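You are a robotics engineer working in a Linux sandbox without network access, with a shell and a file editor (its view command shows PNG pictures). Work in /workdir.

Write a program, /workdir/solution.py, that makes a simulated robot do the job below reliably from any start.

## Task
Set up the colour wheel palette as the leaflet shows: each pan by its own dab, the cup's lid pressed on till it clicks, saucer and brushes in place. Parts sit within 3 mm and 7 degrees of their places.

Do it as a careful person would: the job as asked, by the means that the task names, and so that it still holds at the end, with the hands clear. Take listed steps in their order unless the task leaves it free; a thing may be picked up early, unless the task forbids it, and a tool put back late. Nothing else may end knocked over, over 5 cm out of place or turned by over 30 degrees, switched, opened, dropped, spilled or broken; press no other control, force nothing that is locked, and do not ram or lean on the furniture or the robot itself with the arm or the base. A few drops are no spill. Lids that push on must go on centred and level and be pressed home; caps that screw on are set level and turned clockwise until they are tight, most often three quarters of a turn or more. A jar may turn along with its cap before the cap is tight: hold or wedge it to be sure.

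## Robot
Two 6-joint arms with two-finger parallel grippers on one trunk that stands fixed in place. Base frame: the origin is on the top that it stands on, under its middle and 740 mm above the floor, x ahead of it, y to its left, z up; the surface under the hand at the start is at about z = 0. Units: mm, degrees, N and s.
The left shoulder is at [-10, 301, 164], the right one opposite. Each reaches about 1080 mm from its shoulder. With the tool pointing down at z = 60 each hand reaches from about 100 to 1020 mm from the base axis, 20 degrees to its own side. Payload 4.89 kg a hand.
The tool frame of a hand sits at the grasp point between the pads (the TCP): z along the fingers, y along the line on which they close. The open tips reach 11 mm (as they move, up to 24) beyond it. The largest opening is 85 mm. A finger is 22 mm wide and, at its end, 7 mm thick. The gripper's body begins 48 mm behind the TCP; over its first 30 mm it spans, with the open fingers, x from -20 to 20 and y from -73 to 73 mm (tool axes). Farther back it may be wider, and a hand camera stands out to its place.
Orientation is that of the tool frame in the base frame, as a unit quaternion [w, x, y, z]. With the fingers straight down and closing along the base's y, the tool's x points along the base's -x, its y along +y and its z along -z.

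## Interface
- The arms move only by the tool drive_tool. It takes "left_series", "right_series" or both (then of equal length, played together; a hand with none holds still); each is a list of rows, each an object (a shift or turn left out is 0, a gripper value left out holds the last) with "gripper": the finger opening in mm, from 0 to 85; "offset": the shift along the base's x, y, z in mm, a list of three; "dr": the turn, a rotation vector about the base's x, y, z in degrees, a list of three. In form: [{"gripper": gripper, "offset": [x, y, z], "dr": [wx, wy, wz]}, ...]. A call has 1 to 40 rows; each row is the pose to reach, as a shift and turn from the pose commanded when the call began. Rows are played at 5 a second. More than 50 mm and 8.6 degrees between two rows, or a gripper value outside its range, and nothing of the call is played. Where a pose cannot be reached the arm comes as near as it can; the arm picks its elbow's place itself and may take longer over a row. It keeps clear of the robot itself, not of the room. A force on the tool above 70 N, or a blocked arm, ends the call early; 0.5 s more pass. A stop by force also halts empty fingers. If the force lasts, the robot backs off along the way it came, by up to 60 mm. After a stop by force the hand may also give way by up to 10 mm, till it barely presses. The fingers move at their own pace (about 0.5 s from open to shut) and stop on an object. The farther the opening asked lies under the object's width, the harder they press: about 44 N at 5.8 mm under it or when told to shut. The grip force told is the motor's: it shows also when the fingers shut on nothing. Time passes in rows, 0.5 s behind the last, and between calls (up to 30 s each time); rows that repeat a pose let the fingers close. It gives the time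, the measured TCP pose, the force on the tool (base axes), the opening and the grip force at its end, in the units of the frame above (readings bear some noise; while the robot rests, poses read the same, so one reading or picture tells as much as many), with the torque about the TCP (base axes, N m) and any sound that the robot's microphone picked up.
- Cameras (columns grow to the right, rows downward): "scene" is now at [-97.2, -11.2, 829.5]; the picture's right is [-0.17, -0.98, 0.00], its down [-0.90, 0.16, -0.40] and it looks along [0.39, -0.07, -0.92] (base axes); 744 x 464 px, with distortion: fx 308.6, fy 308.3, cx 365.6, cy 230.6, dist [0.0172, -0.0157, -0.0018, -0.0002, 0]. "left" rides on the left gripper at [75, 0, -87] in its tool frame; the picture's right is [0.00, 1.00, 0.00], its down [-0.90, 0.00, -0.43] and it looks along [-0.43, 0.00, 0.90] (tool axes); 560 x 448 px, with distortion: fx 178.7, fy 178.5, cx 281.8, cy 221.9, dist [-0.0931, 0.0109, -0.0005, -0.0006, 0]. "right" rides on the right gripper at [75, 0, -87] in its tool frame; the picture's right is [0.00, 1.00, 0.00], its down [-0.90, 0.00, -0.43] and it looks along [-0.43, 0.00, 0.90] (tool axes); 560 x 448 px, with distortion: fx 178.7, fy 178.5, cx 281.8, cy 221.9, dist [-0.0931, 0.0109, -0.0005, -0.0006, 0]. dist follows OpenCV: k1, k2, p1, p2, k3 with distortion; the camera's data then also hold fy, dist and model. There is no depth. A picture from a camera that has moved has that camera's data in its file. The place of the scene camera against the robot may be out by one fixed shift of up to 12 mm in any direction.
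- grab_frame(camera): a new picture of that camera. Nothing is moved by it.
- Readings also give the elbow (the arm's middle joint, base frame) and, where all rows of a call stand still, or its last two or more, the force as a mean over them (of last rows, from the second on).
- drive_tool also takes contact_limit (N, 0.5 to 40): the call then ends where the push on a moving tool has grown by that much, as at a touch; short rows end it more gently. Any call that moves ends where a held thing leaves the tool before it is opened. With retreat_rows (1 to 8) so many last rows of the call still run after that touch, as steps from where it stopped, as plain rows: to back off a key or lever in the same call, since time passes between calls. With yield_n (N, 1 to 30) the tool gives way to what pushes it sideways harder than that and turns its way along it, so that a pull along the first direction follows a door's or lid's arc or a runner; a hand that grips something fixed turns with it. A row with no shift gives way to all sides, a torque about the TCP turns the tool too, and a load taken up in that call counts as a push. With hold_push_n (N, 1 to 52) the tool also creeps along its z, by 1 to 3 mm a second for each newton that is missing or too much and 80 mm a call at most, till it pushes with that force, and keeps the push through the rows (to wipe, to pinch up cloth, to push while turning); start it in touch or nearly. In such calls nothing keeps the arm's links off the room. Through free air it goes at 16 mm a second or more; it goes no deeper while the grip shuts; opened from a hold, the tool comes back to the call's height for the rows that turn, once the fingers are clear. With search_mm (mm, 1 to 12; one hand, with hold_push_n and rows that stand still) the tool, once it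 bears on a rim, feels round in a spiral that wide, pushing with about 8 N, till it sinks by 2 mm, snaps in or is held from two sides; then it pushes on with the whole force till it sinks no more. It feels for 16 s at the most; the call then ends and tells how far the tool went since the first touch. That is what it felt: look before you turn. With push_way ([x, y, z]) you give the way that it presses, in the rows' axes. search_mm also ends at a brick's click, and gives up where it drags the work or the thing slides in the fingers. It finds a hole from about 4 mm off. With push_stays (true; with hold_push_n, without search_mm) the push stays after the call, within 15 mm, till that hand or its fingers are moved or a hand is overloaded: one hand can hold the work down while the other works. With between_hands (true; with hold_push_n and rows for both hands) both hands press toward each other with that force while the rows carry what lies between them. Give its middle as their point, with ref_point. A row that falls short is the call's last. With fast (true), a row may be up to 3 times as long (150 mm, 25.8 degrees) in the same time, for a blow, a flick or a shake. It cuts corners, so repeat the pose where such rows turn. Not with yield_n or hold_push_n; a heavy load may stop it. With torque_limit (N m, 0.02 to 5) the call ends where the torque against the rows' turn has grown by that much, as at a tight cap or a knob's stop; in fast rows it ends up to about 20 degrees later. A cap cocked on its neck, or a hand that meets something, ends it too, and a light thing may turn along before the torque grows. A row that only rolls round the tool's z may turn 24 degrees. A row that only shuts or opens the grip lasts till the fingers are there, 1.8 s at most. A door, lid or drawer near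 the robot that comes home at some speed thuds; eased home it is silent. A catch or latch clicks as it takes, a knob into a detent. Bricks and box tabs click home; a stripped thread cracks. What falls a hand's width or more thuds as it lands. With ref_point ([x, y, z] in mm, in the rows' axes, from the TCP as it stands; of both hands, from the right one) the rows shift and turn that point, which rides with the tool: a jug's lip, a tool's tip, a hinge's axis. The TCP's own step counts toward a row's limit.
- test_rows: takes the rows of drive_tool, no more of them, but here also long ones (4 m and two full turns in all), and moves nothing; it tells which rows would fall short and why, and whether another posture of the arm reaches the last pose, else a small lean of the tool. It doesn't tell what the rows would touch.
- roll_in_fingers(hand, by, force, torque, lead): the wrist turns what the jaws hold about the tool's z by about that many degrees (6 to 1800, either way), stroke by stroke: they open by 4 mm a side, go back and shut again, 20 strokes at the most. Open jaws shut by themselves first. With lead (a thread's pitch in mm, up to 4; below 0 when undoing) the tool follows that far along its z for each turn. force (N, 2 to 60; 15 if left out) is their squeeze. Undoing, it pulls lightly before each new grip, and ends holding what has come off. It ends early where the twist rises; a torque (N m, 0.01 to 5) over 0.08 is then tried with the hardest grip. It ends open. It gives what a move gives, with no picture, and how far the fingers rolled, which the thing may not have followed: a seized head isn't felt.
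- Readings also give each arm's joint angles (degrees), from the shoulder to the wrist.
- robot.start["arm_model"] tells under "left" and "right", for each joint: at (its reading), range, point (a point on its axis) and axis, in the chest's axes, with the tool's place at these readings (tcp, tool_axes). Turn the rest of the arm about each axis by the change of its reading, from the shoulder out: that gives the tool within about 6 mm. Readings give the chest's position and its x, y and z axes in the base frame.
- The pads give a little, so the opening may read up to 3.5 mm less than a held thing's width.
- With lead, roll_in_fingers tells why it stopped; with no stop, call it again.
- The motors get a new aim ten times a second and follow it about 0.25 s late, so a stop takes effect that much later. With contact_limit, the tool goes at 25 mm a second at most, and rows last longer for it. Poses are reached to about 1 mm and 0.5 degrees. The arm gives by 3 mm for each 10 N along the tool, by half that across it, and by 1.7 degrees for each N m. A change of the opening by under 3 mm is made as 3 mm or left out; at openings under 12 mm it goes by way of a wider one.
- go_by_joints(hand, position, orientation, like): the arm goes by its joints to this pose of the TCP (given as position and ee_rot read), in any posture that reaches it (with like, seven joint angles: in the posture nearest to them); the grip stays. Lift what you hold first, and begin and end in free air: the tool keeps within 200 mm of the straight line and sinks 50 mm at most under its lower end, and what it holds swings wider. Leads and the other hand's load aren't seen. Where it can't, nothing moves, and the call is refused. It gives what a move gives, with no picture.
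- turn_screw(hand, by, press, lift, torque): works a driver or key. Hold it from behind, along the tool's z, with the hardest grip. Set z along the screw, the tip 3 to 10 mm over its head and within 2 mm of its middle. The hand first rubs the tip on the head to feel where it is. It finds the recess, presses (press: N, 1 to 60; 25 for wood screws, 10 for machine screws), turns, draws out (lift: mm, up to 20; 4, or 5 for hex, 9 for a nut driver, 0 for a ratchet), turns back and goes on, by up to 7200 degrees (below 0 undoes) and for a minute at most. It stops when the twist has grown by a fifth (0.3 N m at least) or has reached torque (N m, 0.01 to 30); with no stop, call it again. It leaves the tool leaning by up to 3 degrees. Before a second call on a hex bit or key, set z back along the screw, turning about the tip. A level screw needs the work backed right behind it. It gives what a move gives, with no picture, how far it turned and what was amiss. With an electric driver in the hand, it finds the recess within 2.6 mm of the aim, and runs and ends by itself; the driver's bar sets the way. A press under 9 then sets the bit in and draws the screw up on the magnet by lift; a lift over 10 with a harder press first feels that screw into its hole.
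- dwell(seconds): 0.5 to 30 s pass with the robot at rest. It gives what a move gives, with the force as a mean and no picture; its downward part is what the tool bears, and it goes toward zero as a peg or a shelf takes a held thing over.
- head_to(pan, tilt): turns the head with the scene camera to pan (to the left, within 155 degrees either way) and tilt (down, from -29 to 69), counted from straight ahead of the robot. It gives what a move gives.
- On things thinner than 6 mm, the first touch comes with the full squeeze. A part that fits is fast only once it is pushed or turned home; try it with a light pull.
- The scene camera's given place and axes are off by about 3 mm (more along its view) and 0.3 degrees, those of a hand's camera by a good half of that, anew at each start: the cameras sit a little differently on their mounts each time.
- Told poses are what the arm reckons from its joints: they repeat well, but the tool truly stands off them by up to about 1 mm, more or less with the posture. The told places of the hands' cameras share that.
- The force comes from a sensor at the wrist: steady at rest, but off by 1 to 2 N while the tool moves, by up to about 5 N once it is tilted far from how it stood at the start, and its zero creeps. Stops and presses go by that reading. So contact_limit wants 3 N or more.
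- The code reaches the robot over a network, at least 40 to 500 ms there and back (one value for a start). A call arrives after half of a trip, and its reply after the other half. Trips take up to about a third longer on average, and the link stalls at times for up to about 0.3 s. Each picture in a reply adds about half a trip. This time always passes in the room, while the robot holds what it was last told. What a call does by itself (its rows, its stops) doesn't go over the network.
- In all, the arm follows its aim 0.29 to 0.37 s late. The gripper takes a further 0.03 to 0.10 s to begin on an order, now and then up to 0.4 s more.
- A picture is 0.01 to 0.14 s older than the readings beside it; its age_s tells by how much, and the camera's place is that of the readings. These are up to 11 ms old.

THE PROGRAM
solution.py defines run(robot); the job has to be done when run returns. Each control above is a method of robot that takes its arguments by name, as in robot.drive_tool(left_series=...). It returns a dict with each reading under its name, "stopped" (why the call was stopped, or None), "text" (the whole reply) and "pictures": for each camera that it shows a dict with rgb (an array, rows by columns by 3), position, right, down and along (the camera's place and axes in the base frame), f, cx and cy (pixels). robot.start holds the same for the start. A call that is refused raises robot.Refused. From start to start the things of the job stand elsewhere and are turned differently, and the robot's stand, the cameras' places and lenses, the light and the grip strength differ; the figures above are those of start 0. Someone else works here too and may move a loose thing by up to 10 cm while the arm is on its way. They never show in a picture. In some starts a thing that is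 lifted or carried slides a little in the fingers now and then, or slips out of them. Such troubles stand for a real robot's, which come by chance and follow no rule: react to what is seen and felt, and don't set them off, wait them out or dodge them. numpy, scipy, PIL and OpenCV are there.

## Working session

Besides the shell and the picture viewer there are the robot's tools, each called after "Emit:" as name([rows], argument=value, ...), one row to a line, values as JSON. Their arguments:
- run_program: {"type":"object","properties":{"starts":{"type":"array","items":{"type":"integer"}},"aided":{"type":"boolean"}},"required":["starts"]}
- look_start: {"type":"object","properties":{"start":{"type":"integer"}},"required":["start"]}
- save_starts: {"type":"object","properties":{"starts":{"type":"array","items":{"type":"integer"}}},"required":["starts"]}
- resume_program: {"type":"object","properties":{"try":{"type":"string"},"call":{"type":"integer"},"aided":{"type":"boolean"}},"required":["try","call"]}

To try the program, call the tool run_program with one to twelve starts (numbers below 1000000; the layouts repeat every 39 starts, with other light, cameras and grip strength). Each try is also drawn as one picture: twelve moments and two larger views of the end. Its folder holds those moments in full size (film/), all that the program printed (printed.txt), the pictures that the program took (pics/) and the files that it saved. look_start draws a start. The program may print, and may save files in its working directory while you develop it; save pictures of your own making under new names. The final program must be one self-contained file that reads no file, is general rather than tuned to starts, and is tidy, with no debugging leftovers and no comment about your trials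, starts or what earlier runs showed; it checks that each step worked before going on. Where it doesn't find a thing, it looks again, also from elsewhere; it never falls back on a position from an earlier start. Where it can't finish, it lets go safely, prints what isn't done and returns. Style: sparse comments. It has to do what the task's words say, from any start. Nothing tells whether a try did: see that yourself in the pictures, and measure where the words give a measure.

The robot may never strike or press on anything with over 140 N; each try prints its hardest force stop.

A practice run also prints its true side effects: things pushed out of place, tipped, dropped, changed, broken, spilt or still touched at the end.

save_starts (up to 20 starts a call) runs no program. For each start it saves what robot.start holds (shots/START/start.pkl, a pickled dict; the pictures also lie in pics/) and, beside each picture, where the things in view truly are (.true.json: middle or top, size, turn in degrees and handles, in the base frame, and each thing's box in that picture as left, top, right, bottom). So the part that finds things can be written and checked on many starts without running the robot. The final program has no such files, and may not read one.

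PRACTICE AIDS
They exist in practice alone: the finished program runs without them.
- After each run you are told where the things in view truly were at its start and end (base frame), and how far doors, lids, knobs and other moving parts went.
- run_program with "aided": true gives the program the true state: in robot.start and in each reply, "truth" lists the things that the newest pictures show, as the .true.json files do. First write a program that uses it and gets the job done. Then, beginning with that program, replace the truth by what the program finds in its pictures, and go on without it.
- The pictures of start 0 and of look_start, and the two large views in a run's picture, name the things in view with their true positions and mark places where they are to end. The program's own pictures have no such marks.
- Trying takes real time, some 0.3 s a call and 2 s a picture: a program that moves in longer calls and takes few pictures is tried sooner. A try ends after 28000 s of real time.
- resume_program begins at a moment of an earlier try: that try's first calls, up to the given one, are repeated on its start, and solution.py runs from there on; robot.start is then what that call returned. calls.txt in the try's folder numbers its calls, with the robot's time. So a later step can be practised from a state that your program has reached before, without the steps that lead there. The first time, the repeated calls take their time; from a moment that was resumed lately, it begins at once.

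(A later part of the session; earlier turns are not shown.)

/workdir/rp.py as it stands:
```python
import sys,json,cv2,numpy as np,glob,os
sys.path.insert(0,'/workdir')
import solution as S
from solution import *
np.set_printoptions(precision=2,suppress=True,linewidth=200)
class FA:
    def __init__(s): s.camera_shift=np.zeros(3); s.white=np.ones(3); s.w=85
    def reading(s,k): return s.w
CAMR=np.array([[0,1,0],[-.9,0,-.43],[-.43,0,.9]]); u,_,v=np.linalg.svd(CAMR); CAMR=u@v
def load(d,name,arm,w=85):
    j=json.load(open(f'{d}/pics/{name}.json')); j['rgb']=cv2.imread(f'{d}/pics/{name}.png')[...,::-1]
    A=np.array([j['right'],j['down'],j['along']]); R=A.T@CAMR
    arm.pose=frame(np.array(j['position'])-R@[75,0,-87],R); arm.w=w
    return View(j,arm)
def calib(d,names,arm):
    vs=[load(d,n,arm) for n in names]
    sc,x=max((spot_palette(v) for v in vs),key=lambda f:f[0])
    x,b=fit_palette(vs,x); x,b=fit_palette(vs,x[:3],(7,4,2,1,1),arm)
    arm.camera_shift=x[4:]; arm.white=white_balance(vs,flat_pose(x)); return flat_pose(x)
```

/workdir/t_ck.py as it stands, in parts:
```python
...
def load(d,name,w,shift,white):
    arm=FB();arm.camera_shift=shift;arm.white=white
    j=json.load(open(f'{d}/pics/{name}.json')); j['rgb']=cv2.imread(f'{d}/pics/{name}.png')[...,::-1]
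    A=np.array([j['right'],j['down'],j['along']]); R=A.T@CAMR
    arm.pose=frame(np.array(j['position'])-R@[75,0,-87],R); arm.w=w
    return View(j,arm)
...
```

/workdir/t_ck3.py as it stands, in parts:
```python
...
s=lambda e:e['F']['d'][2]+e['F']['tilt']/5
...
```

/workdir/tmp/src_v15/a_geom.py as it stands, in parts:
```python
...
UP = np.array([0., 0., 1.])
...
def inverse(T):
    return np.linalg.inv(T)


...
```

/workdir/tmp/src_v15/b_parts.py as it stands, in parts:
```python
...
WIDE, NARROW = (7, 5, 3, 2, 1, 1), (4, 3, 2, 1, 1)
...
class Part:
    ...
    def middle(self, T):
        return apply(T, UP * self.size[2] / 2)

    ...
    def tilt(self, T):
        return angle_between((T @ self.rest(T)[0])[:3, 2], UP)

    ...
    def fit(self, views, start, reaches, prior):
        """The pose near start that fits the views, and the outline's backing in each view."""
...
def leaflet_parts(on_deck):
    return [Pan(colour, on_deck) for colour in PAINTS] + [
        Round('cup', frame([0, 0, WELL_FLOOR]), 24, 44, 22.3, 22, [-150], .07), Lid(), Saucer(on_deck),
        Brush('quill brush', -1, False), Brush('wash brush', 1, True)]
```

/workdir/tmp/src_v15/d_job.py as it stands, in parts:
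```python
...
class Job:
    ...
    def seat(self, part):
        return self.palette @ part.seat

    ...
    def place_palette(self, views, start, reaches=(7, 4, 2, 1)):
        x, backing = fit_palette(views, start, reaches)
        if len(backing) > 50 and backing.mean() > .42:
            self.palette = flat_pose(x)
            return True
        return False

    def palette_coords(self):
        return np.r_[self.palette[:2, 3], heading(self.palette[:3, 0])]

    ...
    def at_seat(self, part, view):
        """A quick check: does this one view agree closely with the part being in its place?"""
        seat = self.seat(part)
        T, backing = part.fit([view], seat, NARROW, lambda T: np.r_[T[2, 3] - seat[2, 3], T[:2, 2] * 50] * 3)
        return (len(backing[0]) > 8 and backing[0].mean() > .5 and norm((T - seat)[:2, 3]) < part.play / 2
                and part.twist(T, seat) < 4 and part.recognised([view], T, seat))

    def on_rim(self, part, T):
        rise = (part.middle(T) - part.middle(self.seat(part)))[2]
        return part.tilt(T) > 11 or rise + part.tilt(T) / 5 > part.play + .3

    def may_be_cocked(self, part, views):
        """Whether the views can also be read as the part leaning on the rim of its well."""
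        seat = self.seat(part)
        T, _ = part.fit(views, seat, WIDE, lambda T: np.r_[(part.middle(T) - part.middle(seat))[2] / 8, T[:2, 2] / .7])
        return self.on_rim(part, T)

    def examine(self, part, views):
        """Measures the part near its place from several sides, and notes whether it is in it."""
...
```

```bash
cd /workdir; cat t_ck.py; echo ----; cat t_ck2.py; echo ----; cat t_ck3.py; ls runs/079_start50730/pics/*.png | xargs -n1 basename | tr '\n' ' '; python3 -c "
import pickle
for n in ('ck_pos','ck_neg','neg'):
    E=pickle.load(open('tmp/%s.pkl'%n,'rb'));print(n,len(E),E[0])
"
```

```text
from dev import *
import json,warnings; warnings.simplefilter('ignore')
from multiprocessing import Pool
DECK[0]=True
CAMR=np.array([[0,1,0],[-.9,0,-.43],[-.43,0,.9]]); u,_,v=np.linalg.svd(CAMR); CAMR=u@v
class FB:
    def reading(s,k): return s.w
def load(d,name,w,shift,white):
    arm=FB();arm.camera_shift=shift;arm.white=white
    j=json.load(open(f'{d}/pics/{name}.json')); j['rgb']=cv2.imread(f'{d}/pics/{name}.png')[...,::-1]
    A=np.array([j['right'],j['down'],j['along']]); R=A.T@CAMR
    arm.pose=frame(np.array(j['position'])-R@[75,0,-87],R); arm.w=w
    return View(j,arm)
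def job(pal):
    j=Job.__new__(Job); j.parts=leaflet_parts(j.on_deck); j.palette=pal; return j
def feats(j,p,W):
    seat=j.seat(p);h=p.middle(seat)[2];o={}
    for k,fr in (('L',.01),('F',.7)):
        T,b=p.fit(W,seat,WIDE,lambda T: np.r_[(p.middle(T)[2]-h)/8,T[:2,2]/fr])
        D=inverse(seat)@T;o[k]=dict(d=p.middle(D)-UP*8,tilt=p.tilt(T),rv=rotvec(D[:3,:3]),b=np.mean(np.concatenate([[0]]+b)))
    j.examine(p,W);o['done']=bool(p.done);o['lost']=bool(p.lost);return o
def pos(r):
    V=dviews(r[5:]);out=[];truth=V[-1].truth
    j=job(V[-1].palette)
    for p in j.parts[:12]:
        u=truth.get(tname(p))
        if not u or norm(p.middle(j.seat(p))-u['centre'])>9: continue
        m=p.middle(j.seat(p))
        ks=[k for k,v in enumerate(V) if v.tag=='confirm_look '+p.name or v.tag=='confirm '+p.name]
        if not ks: continue
        k=ks[0];W=[V[k]]+[v for v in V[k+1:k+4] if v.tag=='look_across '+p.name]
        for n in (2,3,4):
            if len(W)<n: break
            j.place_palette(W[:n],j.palette_coords());u=W[-1].truth[tname(p)]
            out.append(dict(r=r,name=p.name,n=n,tilt=u['tilt'],z=u['centre'][2],**feats(j,p,W[:n])))
        W=[v for v in V if v.tag.startswith('circle') and abs(v.tool[2,3]-205)<3][-3:]
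        j.place_palette(W,j.palette_coords());u=truth[tname(p)]
        out.append(dict(r=r,name=p.name,n='rev',tilt=u['tilt'],z=u['centre'][2],at=[bool(j.at_seat(p,v)) for v in W],**feats(j,p,W)))
    return out
def neg(e):
    W=[load(e['d'],f,w,e['shift'],e['white']) for f,w in e['files']];j=job(e['pal']);out=[]
    for p in j.parts[:12]:
        if e['name'] in (p.name,'review'):
            bad=e['d'].endswith('42923') and p.name=='brown pan'
            out.append(dict(r=e['d'],name=p.name,n='rev' if e['name']=='review' else 2,tilt=19*bad,z=17+3*bad,files=e['files'],**feats(j,p,W)))
    return out
if __name__=='__main__':
    with Pool(2) as P:
        A=sum(P.map(pos,sorted(glob.glob('runs/071_*'))),[]);pickle.dump(A,open('tmp/ck_pos.pkl','wb'));print(len(A),flush=True)
        B=sum(P.map(neg,pickle.load(open('tmp/neg.pkl','rb'))),[]);pickle.dump(B,open('tmp/ck_neg.pkl','wb'));print(len(B))
----
import pickle,numpy as np
np.set_printoptions(precision=1,suppress=True,linewidth=200)
A=pickle.load(open('tmp/ck_pos.pkl','rb'));B=pickle.load(open('tmp/ck_neg.pkl','rb'))
def line(e): return f"{e['r'][5:]} {e['name']:11} n={e['n']} true {e['tilt']} | L {e['L']['d']} {e['L']['b']:.2f} | F {e['F']['d']} t{e['F']['tilt']:.0f} {e['F']['b']:.2f} done {e['done']} {e.get('at','')}"
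for n in (2,3,4,'rev'):
    P=[e for e in A+B if e['n']==n and e['z']>18.5];N=[e for e in A+B if e['n']==n and e['z']<18.5]
    print('== n',n,'cocked',len(P),'accepted',sum(e['done'] for e in P),'seated',len(N),'rejected',sum(not e['done'] for e in N))
    for e in P:
        if e['done']: print('  MISS',line(e))
    for nm,S in (('cocked',P),('seated',N)):
        t=np.array([e['F']['tilt'] for e in S]);z=np.array([e['F']['d'][2] for e in S])
        q=[0,5,25,50,75,95,99,100]
        print(' ',nm,'tilt',np.percentile(t,q),'z',np.percentile(z,q),'z+t/5',np.percentile(z+t/5,q))
print('review at_seat passes of cocked',sum(any(e['at']) for e in A if e['n']=='rev' and e['z']>18.5))
----
exec(open('t_ck2.py').read().split('for n in')[0])
s=lambda e:e['F']['d'][2]+e['F']['tilt']/5
N=[e for e in A+B if e['n']==2 and e['z']<18.5]
D=[e for e in N if s(e)>3.1 or e['F']['tilt']>11 or not e['done']]
print(len(D),'of',len(N))
for e in D: print(line(e),e.get('files',''))
print()
for n in (3,4):
  P=[e for e in A if e['n']==n and e['z']>18.5]
  print(n,np.sort([100*(e['F']['b']-e['L']['b']) for e in P]).round())
  for e in P:
    if e['F']['b']-e['L']['b']<.06: print(line(e))
000_left.png 000_right.png 000_scene.png 008_left.png 012_left.png 015_left.png 019_left.png 024_left.png 028_right.png 031_right.png 035_right.png 038_right.png 043_right.png 048_right.png 053_right.png 063_right.png 070_right.png 073_right.png 080_left.png 086_left.png 090_left.png 095_left.png 104_left.png 113_left.png 116_left.png 122_right.png 127_right.png 132_right.png 142_right.png 150_right.png 155_right.png 161_left.png 166_left.png 170_left.png 184_left.png 188_left.png 198_left.png 204_left.png 209_left.png 212_left.png 219_right.png 224_right.png 234_right.png 239_right.png 242_right.png 248_left.png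 253_left.png 262_left.png 268_left.png 271_left.png 277_right.png 282_right.png 286_right.png 290_right.png 301_right.png 306_right.png 309_right.png 316_left.png 322_left.png 333_left.png 341_left.png 344_left.png 349_right.png 354_right.png 364_right.png 370_right.png 373_right.png 379_left.png 384_left.png 393_left.png 401_left.png 404_left.png 407_left.png 411_left.png 419_left.png 425_left.png 428_left.png 433_right.png 438_right.png 449_right.png 455_right.png 458_right.png 464_left.png 470_left.png 478_left.png 483_left.png 486_left.png 489_left.png 493_left.png 503_left.png 516_left.png 519_left.png 525_right.png 530_right.png 534_right.png 542_right.png 547_right.png 551_right.png 554_right.png 559_right.png 567_right.png 572_right.png 576_right.png 579_right.png 584_right.png 593_right.png 599_right.png 602_right.png 606_right.png 609_right.png 612_right.png ck_pos 252 {'r': 'runs/071_start39009', 'name': 'red pan', 'n': 2, 'tilt': 0, 'z': 17.0, 'L': {'d': array([0.42014439, 0.25681456, 0.15896097]), 'tilt': np.float64(0.17681791000861097), 'rv': array([ 0.1768122 ,  0.00142137, -0.05300294]), 'b': np.float64(0.8477894270393537)}, 'F': {'d': array([0.3267382 , 0.64509515, 0.06603964]), 'tilt': np.float64(3.548414220907129), 'rv': array([ 3.41169224,  0.9755029 , -0.14132606]), 'b': np.float64(0.8682810206618641)}, 'done': True, 'lost': False}
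ck_neg 1439 {'r': 'runs/064_start27300', 'name': 'red pan', 'n': 2, 'tilt': 0, 'z': 17, 'files': [('069_right', 41), ('073_right', 41)], 'L': {'d': array([ 0.07330071, -0.53805794,  0.3462593 ]), 'tilt': np.float64(0.10593718293113051), 'rv': array([ 0.10215107,  0.02806859, -0.06234403]), 'b': np.float64(0.8666912165129674)}, 'F': {'d': array([ 0.06078401, -0.18400088,  0.29840549]), 'tilt': np.float64(3.6701220763560123), 'rv': array([3.65885654, 0.28734225, 0.04440997]), 'b': np.float64(0.8903839400506911)}, 'done': True, 'lost': False}
neg 779 {'d': 'runs/064_start27300', 'name': 'red pan', 'files': [('069_right', 41), ('073_right', 41)], 'pal': array([[ 9.99889185e-01,  1.48868281e-02,  0.00000000e+00,
         2.38587080e+02],
       [-1.48868281e-02,  9.99889185e-01,  0.00000000e+00,
        -7.95058942e+00],
       [ 0.00000000e+00,  0.00000000e+00,  1.00000000e+00,
         0.00000000e+00],
       [ 0.00000000e+00,  0.00000000e+00,  0.00000000e+00,
         1.00000000e+00]]), 'shift': array([-0.18950719, -0.47527054, -0.42583795]), 'white': array([1.0513916 , 1.0123986 , 0.93618095], dtype=float32)}
```

```bash
cd /workdir; cat > t_730.py <<'EOF'
import warnings; warnings.simplefilter('ignore')
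from rp import *
d='runs/079_start50730'
L,R=FA(),FA()
pal=calib(d,['008_left','012_left','015_left','019_left'],L)
try: pr=calib(d,['028_right','031_right','035_right','038_right'],R)
except Exception as e: print(e)
print(L.camera_shift,R.camera_shift,pal[:3,3],pr[:3,3])
def job():
    j=Job.__new__(Job); j.parts=leaflet_parts(lambda *a:True); j.palette=pal.copy(); return j
def V(n):
    a=FA();s=L if 'left' in n else R;a.camera_shift=s.camera_shift;a.white=s.white
    return load(d,n,a,41)
for names in (['341_left','344_left'],['341_left','344_left','373_right'],['341_left','344_left','370_right'],['341_left','344_left','401_left'],['341_left','344_left','404_left'],['341_left','344_left','407_left'],['341_left','344_left','425_left'],['341_left','344_left','428_left'],['341_left','404_left'],['341_left','407_left'],['606_right','609_right','612_right']):
    j=job();p=[q for q in j.parts if q.name=='green pan'][0];W=[V(n) for n in names]
    j.place_palette(W,j.palette_coords());seat=j.seat(p);m=p.middle(seat)
    T,b=p.fit(W,seat,WIDE,lambda T: np.r_[(p.middle(T)-m)[2]/8,T[:2,2]/.7])
    j.examine(p,W)
    print(names,[ (inverse(seat)@np.r_[v.origin,1])[:3].round() for v in W],'F',p.middle(inverse(seat)@T)-8*UP,round(p.tilt(T),1),[round(x.mean(),2) for x in b],'done',p.done,'cock',j.may_be_cocked(p,W),[j.at_seat(p,v) for v in W])
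EOF
time python3 t_730.py
```

```text
[-0.02  0.2   0.01] [ 0.95  2.03 -1.81] [ 303.4  -132.14    0.  ] [ 302.42 -131.66    0.  ]
['341_left', '344_left'] [array([111.,  -0., 126.]), array([ -6.,  -1., 169.])] F [-0.56 -0.04  2.23] 4.5 [np.float64(0.71), np.float64(0.72)] done False cock True [np.True_, np.True_]
['341_left', '344_left', '373_right'] [array([110.,  -0., 126.]), array([ -6.,  -1., 169.]), array([-13., -78., 170.])] F [-0.84  0.14  2.29] 5.8 [np.float64(0.72), np.float64(0.7), np.float64(0.54)] done False cock True [np.False_, np.True_, np.False_]
['341_left', '344_left', '370_right'] [array([110.,   0., 126.]), array([ -6.,  -1., 169.]), array([  8.,  44., 169.])] F [-0.68 -0.25  2.33] 4.1 [np.float64(0.69), np.float64(0.7), np.float64(0.33)] done False cock True [np.False_, np.True_, np.False_]
['341_left', '344_left', '401_left'] [array([110.,  -0., 126.]), array([ -6.,  -1., 169.]), array([-71.,   4., 145.])] F [-1.33 -0.09  5.04] 14.6 [np.float64(0.41), np.float64(0.69), np.float64(0.28)] done True cock True [np.False_, np.True_, np.False_]
['341_left', '344_left', '404_left'] [array([111.,   0., 126.]), array([ -6.,  -1., 169.]), array([ -83., -116.,  169.])] F [-0.55 -0.09  2.25] 4.4 [np.float64(0.71), np.float64(0.72), np.float64(nan)] done False cock True [np.True_, np.True_, False]
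['341_left', '344_left', '407_left'] [array([110.,  -0., 126.]), array([ -6.,  -1., 169.]), array([  45., -134.,  165.])] F [-0.57 -0.4   2.29] 4.7 [np.float64(0.7), np.float64(0.71), np.float64(0.66)] done False cock True [np.False_, np.True_, np.False_]
['341_left', '344_left', '425_left'] [array([110.,  -0., 126.]), array([ -6.,  -1., 169.]), array([-73.,  19., 138.])] F [-0.49  0.96  2.87] 11.1 [np.float64(0.54), np.float64(0.64), np.float64(0.13)] done True cock True [np.False_, np.True_, np.False_]
['341_left', '344_left', '428_left'] [array([111.,  -0., 126.]), array([ -6.,  -1., 169.]), array([-121., -103.,  169.])] F [-1.06 -0.68  4.3 ] 12.5 [np.float64(0.47), np.float64(0.73), np.float64(0.62)] done False cock True [np.True_, np.True_, np.False_]
['341_left', '404_left'] [array([111.,   1., 126.]), array([ -82., -114.,  169.])] F [-8.05  1.34 -5.73] 8.8 [np.float64(0.88), np.float64(nan)] done False cock False [np.True_, False]
['341_left', '407_left'] [array([111.,  -0., 126.]), array([  45., -134.,  165.])] F [-0.16 -0.98  2.7 ] 5.7 [np.float64(0.74), np.float64(0.73)] done False cock True [np.False_, np.False_]
['606_right', '609_right', '612_right'] [array([-58.,  -9., 284.]), array([-63.,  12., 286.]), array([-85.,  10., 284.])] F [-0.4  -0.39  1.31] 12.7 [np.float64(0.88), np.float64(0.9), np.float64(0.81)] done False cock True [np.True_, np.True_, np.True_]
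real	0m4.153s
user	0m4.264s
sys	0m0.068s
```

```bash
cd /workdir; python3 t_ck2.py; cat > t_ck6.py <<'EOF'
exec(open('t_ck2.py').read().split('for n in')[0])
s=lambda e:e['F']['d'][2]+e['F']['tilt']/5
for n in (2,3,'rev'):
    P=[e for e in A+B if e['n']==n and e['z']>18.5];N=[e for e in A+B if e['n']==n and e['z']<18.5]
    for th,tt in ((3.1,11),(2.6,10),(2.3,9),(2.0,9),(1.8,8)):
        f=lambda e:s(e)>th or e['F']['tilt']>tt
        print(n,th,tt,'cocked flagged',sum(map(f,P)),len(P),'seated flagged',sum(map(f,N)),len(N))
EOF
python3 t_ck6.py; grep -n "def circle_palette" -A22 solution.py; grep -n "def work" -A45 solution.py
```

```text
== n 2 cocked 51 accepted 2 seated 731 rejected 11
  MISS 071_start39009 beige pan   n=2 true 21 | L [0.2 0.9 2.1] 0.55 | F [-0.1 -0.6  1. ] t17 0.50 done True 
  MISS 070_start42923 brown pan   n=2 true 19 | L [-0.2  0.4  0.1] 0.75 | F [-0.1 -1.3  2.7] t18 0.76 done True 
  cocked tilt [ 0.3  8.6 13.3 19.6 22.  25.3 31.2 35. ] z [1.  2.2 2.5 2.8 3.1 4.4 5.3 5.6] z+t/5 [ 4.3  4.8  5.9  6.5  7.3  8.5 10.5 11.3]
  seated tilt [ 0.1  0.7  1.7  2.8  4.6  8.5 12.6 18.4] z [-5.2 -1.  -0.4 -0.1  0.2  0.9  3.   3.7] z+t/5 [-4.8 -0.5  0.1  0.5  1.   2.2  5.4  6.7]
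== n 3 cocked 50 accepted 0 seated 13 rejected 0
  cocked tilt [ 1.2 10.8 13.3 19.8 22.3 25.6 31.6 34.6] z [1.8 2.1 2.6 2.8 3.2 4.  5.  5.6] z+t/5 [ 4.1  4.7  5.8  6.5  7.4  8.1 10.2 11.2]
  seated tilt [1.  1.1 2.1 3.1 3.4 5.4 5.5 5.5] z [-0.7 -0.5 -0.2  0.   0.1  0.2  0.3  0.3] z+t/5 [-0.2 -0.1  0.2  0.5  1.   1.2  1.3  1.3]
== n 4 cocked 50 accepted 0 seated 13 rejected 0
  cocked tilt [ 1.2 11.4 13.1 20.  22.1 25.4 32.1 35.4] z [1.8 2.1 2.6 2.8 3.2 3.7 5.  5.7] z+t/5 [ 4.2  4.8  6.1  6.6  7.3  8.1 10.4 11.4]
  seated tilt [1.  1.  1.3 2.1 3.4 4.5 5.  5.1] z [-0.7 -0.5 -0.2 -0.1 -0.   0.2  0.3  0.3] z+t/5 [-0.3 -0.2 -0.1  0.3  0.6  1.1  1.2  1.2]
== n rev cocked 50 accepted 7 seated 733 rejected 208
  MISS 071_start39009 yellow pan  n=rev true 22 | L [ 1.3 -1.5 -0.9] 0.79 | F [-0.3 -1.2  0.3] t10 0.83 done True [False, False, False]
  MISS 071_start39009 grey pan    n=rev true 19 | L [ 0.3 -1.9 -0.7] 0.69 | F [ 0.7  0.  -0.9] t20 0.71 done True [False, False, False]
  MISS 071_start39009 black pan   n=rev true 11 | L [ 1.4  0.4 -0.6] 0.87 | F [1.1 1.4 1.3] t13 0.76 done True [True, True, False]
  MISS 071_start39013 beige pan   n=rev true 12 | L [ 0.4 -1.3 -3.1] 0.63 | F [-0.5 -1.  -2.4] t7 0.63 done True [True, False, False]
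  MISS 071_start42918 yellow pan  n=rev true 12 | L [ 1.6 -0.2  1.7] 0.81 | F [ 1.8 -0.7  1.3] t4 0.81 done True [False, False, False]
  MISS 071_start42918 pink pan    n=rev true 12 | L [1.6 0.1 1.2] 0.71 | F [0.9 0.1 2.2] t4 0.71 done True [True, False, False]
  MISS 071_start42918 beige pan   n=rev true 20 | L [-0.1  1.6  1.1] 0.70 | F [-0.4  1.9  1. ] t4 0.71 done True [False, False, True]
  cocked tilt [ 1.4  4.3 12.8 15.3 20.1 27.4 31.2 32.4] z [-5.9 -4.5 -2.4 -1.   0.6  2.   3.6  4.7] z+t/5 [-4.3 -1.1  1.2  2.5  3.4  5.   6.3  7.5]
  seated tilt [ 0.2  1.7  3.2  4.7  6.5 11.  16.6 25.1] z [-8.3 -6.  -3.8 -2.2 -0.8  3.7  6.9  9. ] z+t/5 [-7.9 -5.1 -2.9 -1.3  0.2  5.8  9.1 12. ]
review at_seat passes of cocked 29
2 3.1 11 cocked flagged 51 51 seated flagged 22 731
2 2.6 10 cocked flagged 51 51 seated flagged 31 731
2 2.3 9 cocked flagged 51 51 seated flagged 44 731
2 2.0 9 cocked flagged 51 51 seated flagged 54 731
2 1.8 8 cocked flagged 51 51 seated flagged 66 731
3 3.1 11 cocked flagged 50 50 seated flagged 0 13
3 2.6 10 cocked flagged 50 50 seated flagged 0 13
3 2.3 9 cocked flagged 50 50 seated flagged 0 13
3 2.0 9 cocked flagged 50 50 seated flagged 0 13
3 1.8 8 cocked flagged 50 50 seated flagged 0 13
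rev 3.1 11 cocked flagged 43 50 seated flagged 84 733
rev 2.6 10 cocked flagged 45 50 seated flagged 96 733
rev 2.3 9 cocked flagged 45 50 seated flagged 109 733
rev 2.0 9 cocked flagged 46 50 seated flagged 113 733
rev 1.8 8 cocked flagged 48 50 seated flagged 144 733
1266:    def circle_palette(self, arm):
1267-        """Views of the palette from three sides, as far as the arm gets there."""
1268-        views = []
1269-        tall = self.surveys and any((part.done or part.lost) and isinstance(part, Brush) for part in self.parts)
1270-        for yaw in arm.side * np.array([60, -30, -120]):
1271-            place = self.palette[:3, 3] + yawed(yaw)[:, 0] * 60 + UP * (205 if tall else 125)
1272-            try:
1273-                arm.travel(tool_pose([*place, yaw, 0, 0]), 85.)
1274-                views.append(arm.look())
1275-            except NoWay:
1276-                continue
1277-        return views
1278-
1279-    def calibrate(self, arm):
1280-        """Learns from the palette where the hand's camera really sits and what its colour cast is."""
1281-        views = self.circle_palette(arm)
1282-        starts = [self.palette_coords()] + [x for score, x in map(spot_palette, views) if score > .5]
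1283-        for start in starts if len(views) > 1 else ():
1284-            x, backing = fit_palette(views, start, (12, 9, 7, 4, 2, 1, 1), arm)
1285-            if backing.mean() > .55 and norm(x[4:]) < 16:
1286-                self.palette, self.middle_y = flat_pose(x), x[1]
1287-                arm.camera_shift, arm.calibrated = x[4:], True
1288-                arm.white = white_balance(views, self.palette)
1836:    def work(self):
1837-        self.find_palette()
1838-        self.rise()
1839-        for variant in range(3):
1840-            if not self.attempt('survey', self.survey, self.arms, variant):
1841-                break
1842-        for _ in range(3):
1843-            for part in self.parts:
1844-                self.persist(part)
1845-            self.attempt('last look', self.review)
1846-            if not any(self.wants_work(part) for part in self.parts):
1847-                break
1848-        for arm in self.arms:
1849-            self.attempt(arm.name + ' hand', self.park, arm)
1850-
1851-
1852-def run(robot):
1853-    job = Job(robot)
1854-    job.attempt('stopped', job.work)
1855-    undone = [part.name for part in job.parts if not part.done]
1856-    print('Not done: ' + ', '.join(undone) if undone else 'Everything is in its place.')
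```

```bash
cd /workdir; python3 - <<'EOF'
p='src/d_job.py';s=open(p).read()
a='''    def on_rim(self, part, T):
        rise = (part.middle(T) - part.middle(self.seat(part)))[2]
        return part.tilt(T) > 11 or rise + part.tilt(T) / 5 > part.play + .3
'''
b='''    def on_rim(self, part, T, leeway=1.):
        rise = (part.middle(T) - part.middle(self.seat(part)))[2]
        return part.tilt(T) > 11 * leeway or rise + part.tilt(T) / 5 > (part.play + .3) * leeway
'''
assert s.count(a)==1;s=s.replace(a,b)
a='''T[:2, 2] / .7])
        return self.on_rim(part, T)
'''
assert s.count(a)==1;s=s.replace(a,a.replace('on_rim(part, T)','on_rim(part, T, .6)'))
open(p,'w').write(s)
EOF
./build.sh; diff solution.py tmp/solution_v15.py; awk 'length>120' solution.py; python3 t_730.py | head -3; cp solution.py tmp/solution_v16.py; cp -r src tmp/src_v16; md5sum solution.py; ls runs | grep -E "start(5460|5461|5462|5463)"
```

```text
1699c1699
<     def on_rim(self, part, T, leeway=1.):
---
>     def on_rim(self, part, T):
1701c1701
<         return part.tilt(T) > 11 * leeway or rise + part.tilt(T) / 5 > (part.play + .3) * leeway
---
>         return part.tilt(T) > 11 or rise + part.tilt(T) / 5 > part.play + .3
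1707c1707
<         return self.on_rim(part, T, .6)
---
>         return self.on_rim(part, T)
[-0.02  0.2   0.01] [ 0.95  2.03 -1.81] [ 303.4  -132.14    0.  ] [ 302.42 -131.66    0.  ]
['341_left', '344_left'] [array([111.,  -0., 126.]), array([ -6.,  -1., 169.])] F [-0.56 -0.04  2.23] 4.5 [np.float64(0.71), np.float64(0.72)] done False cock True [np.True_, np.True_]
['341_left', '344_left', '373_right'] [array([110.,  -0., 126.]), array([ -6.,  -1., 169.]), array([-13., -78., 170.])] F [-0.84  0.14  2.29] 5.8 [np.float64(0.72), np.float64(0.7), np.float64(0.54)] done False cock True [np.False_, np.True_, np.False_]
5fb888c32c5a4b83b5836c75c201ceec  solution.py
```

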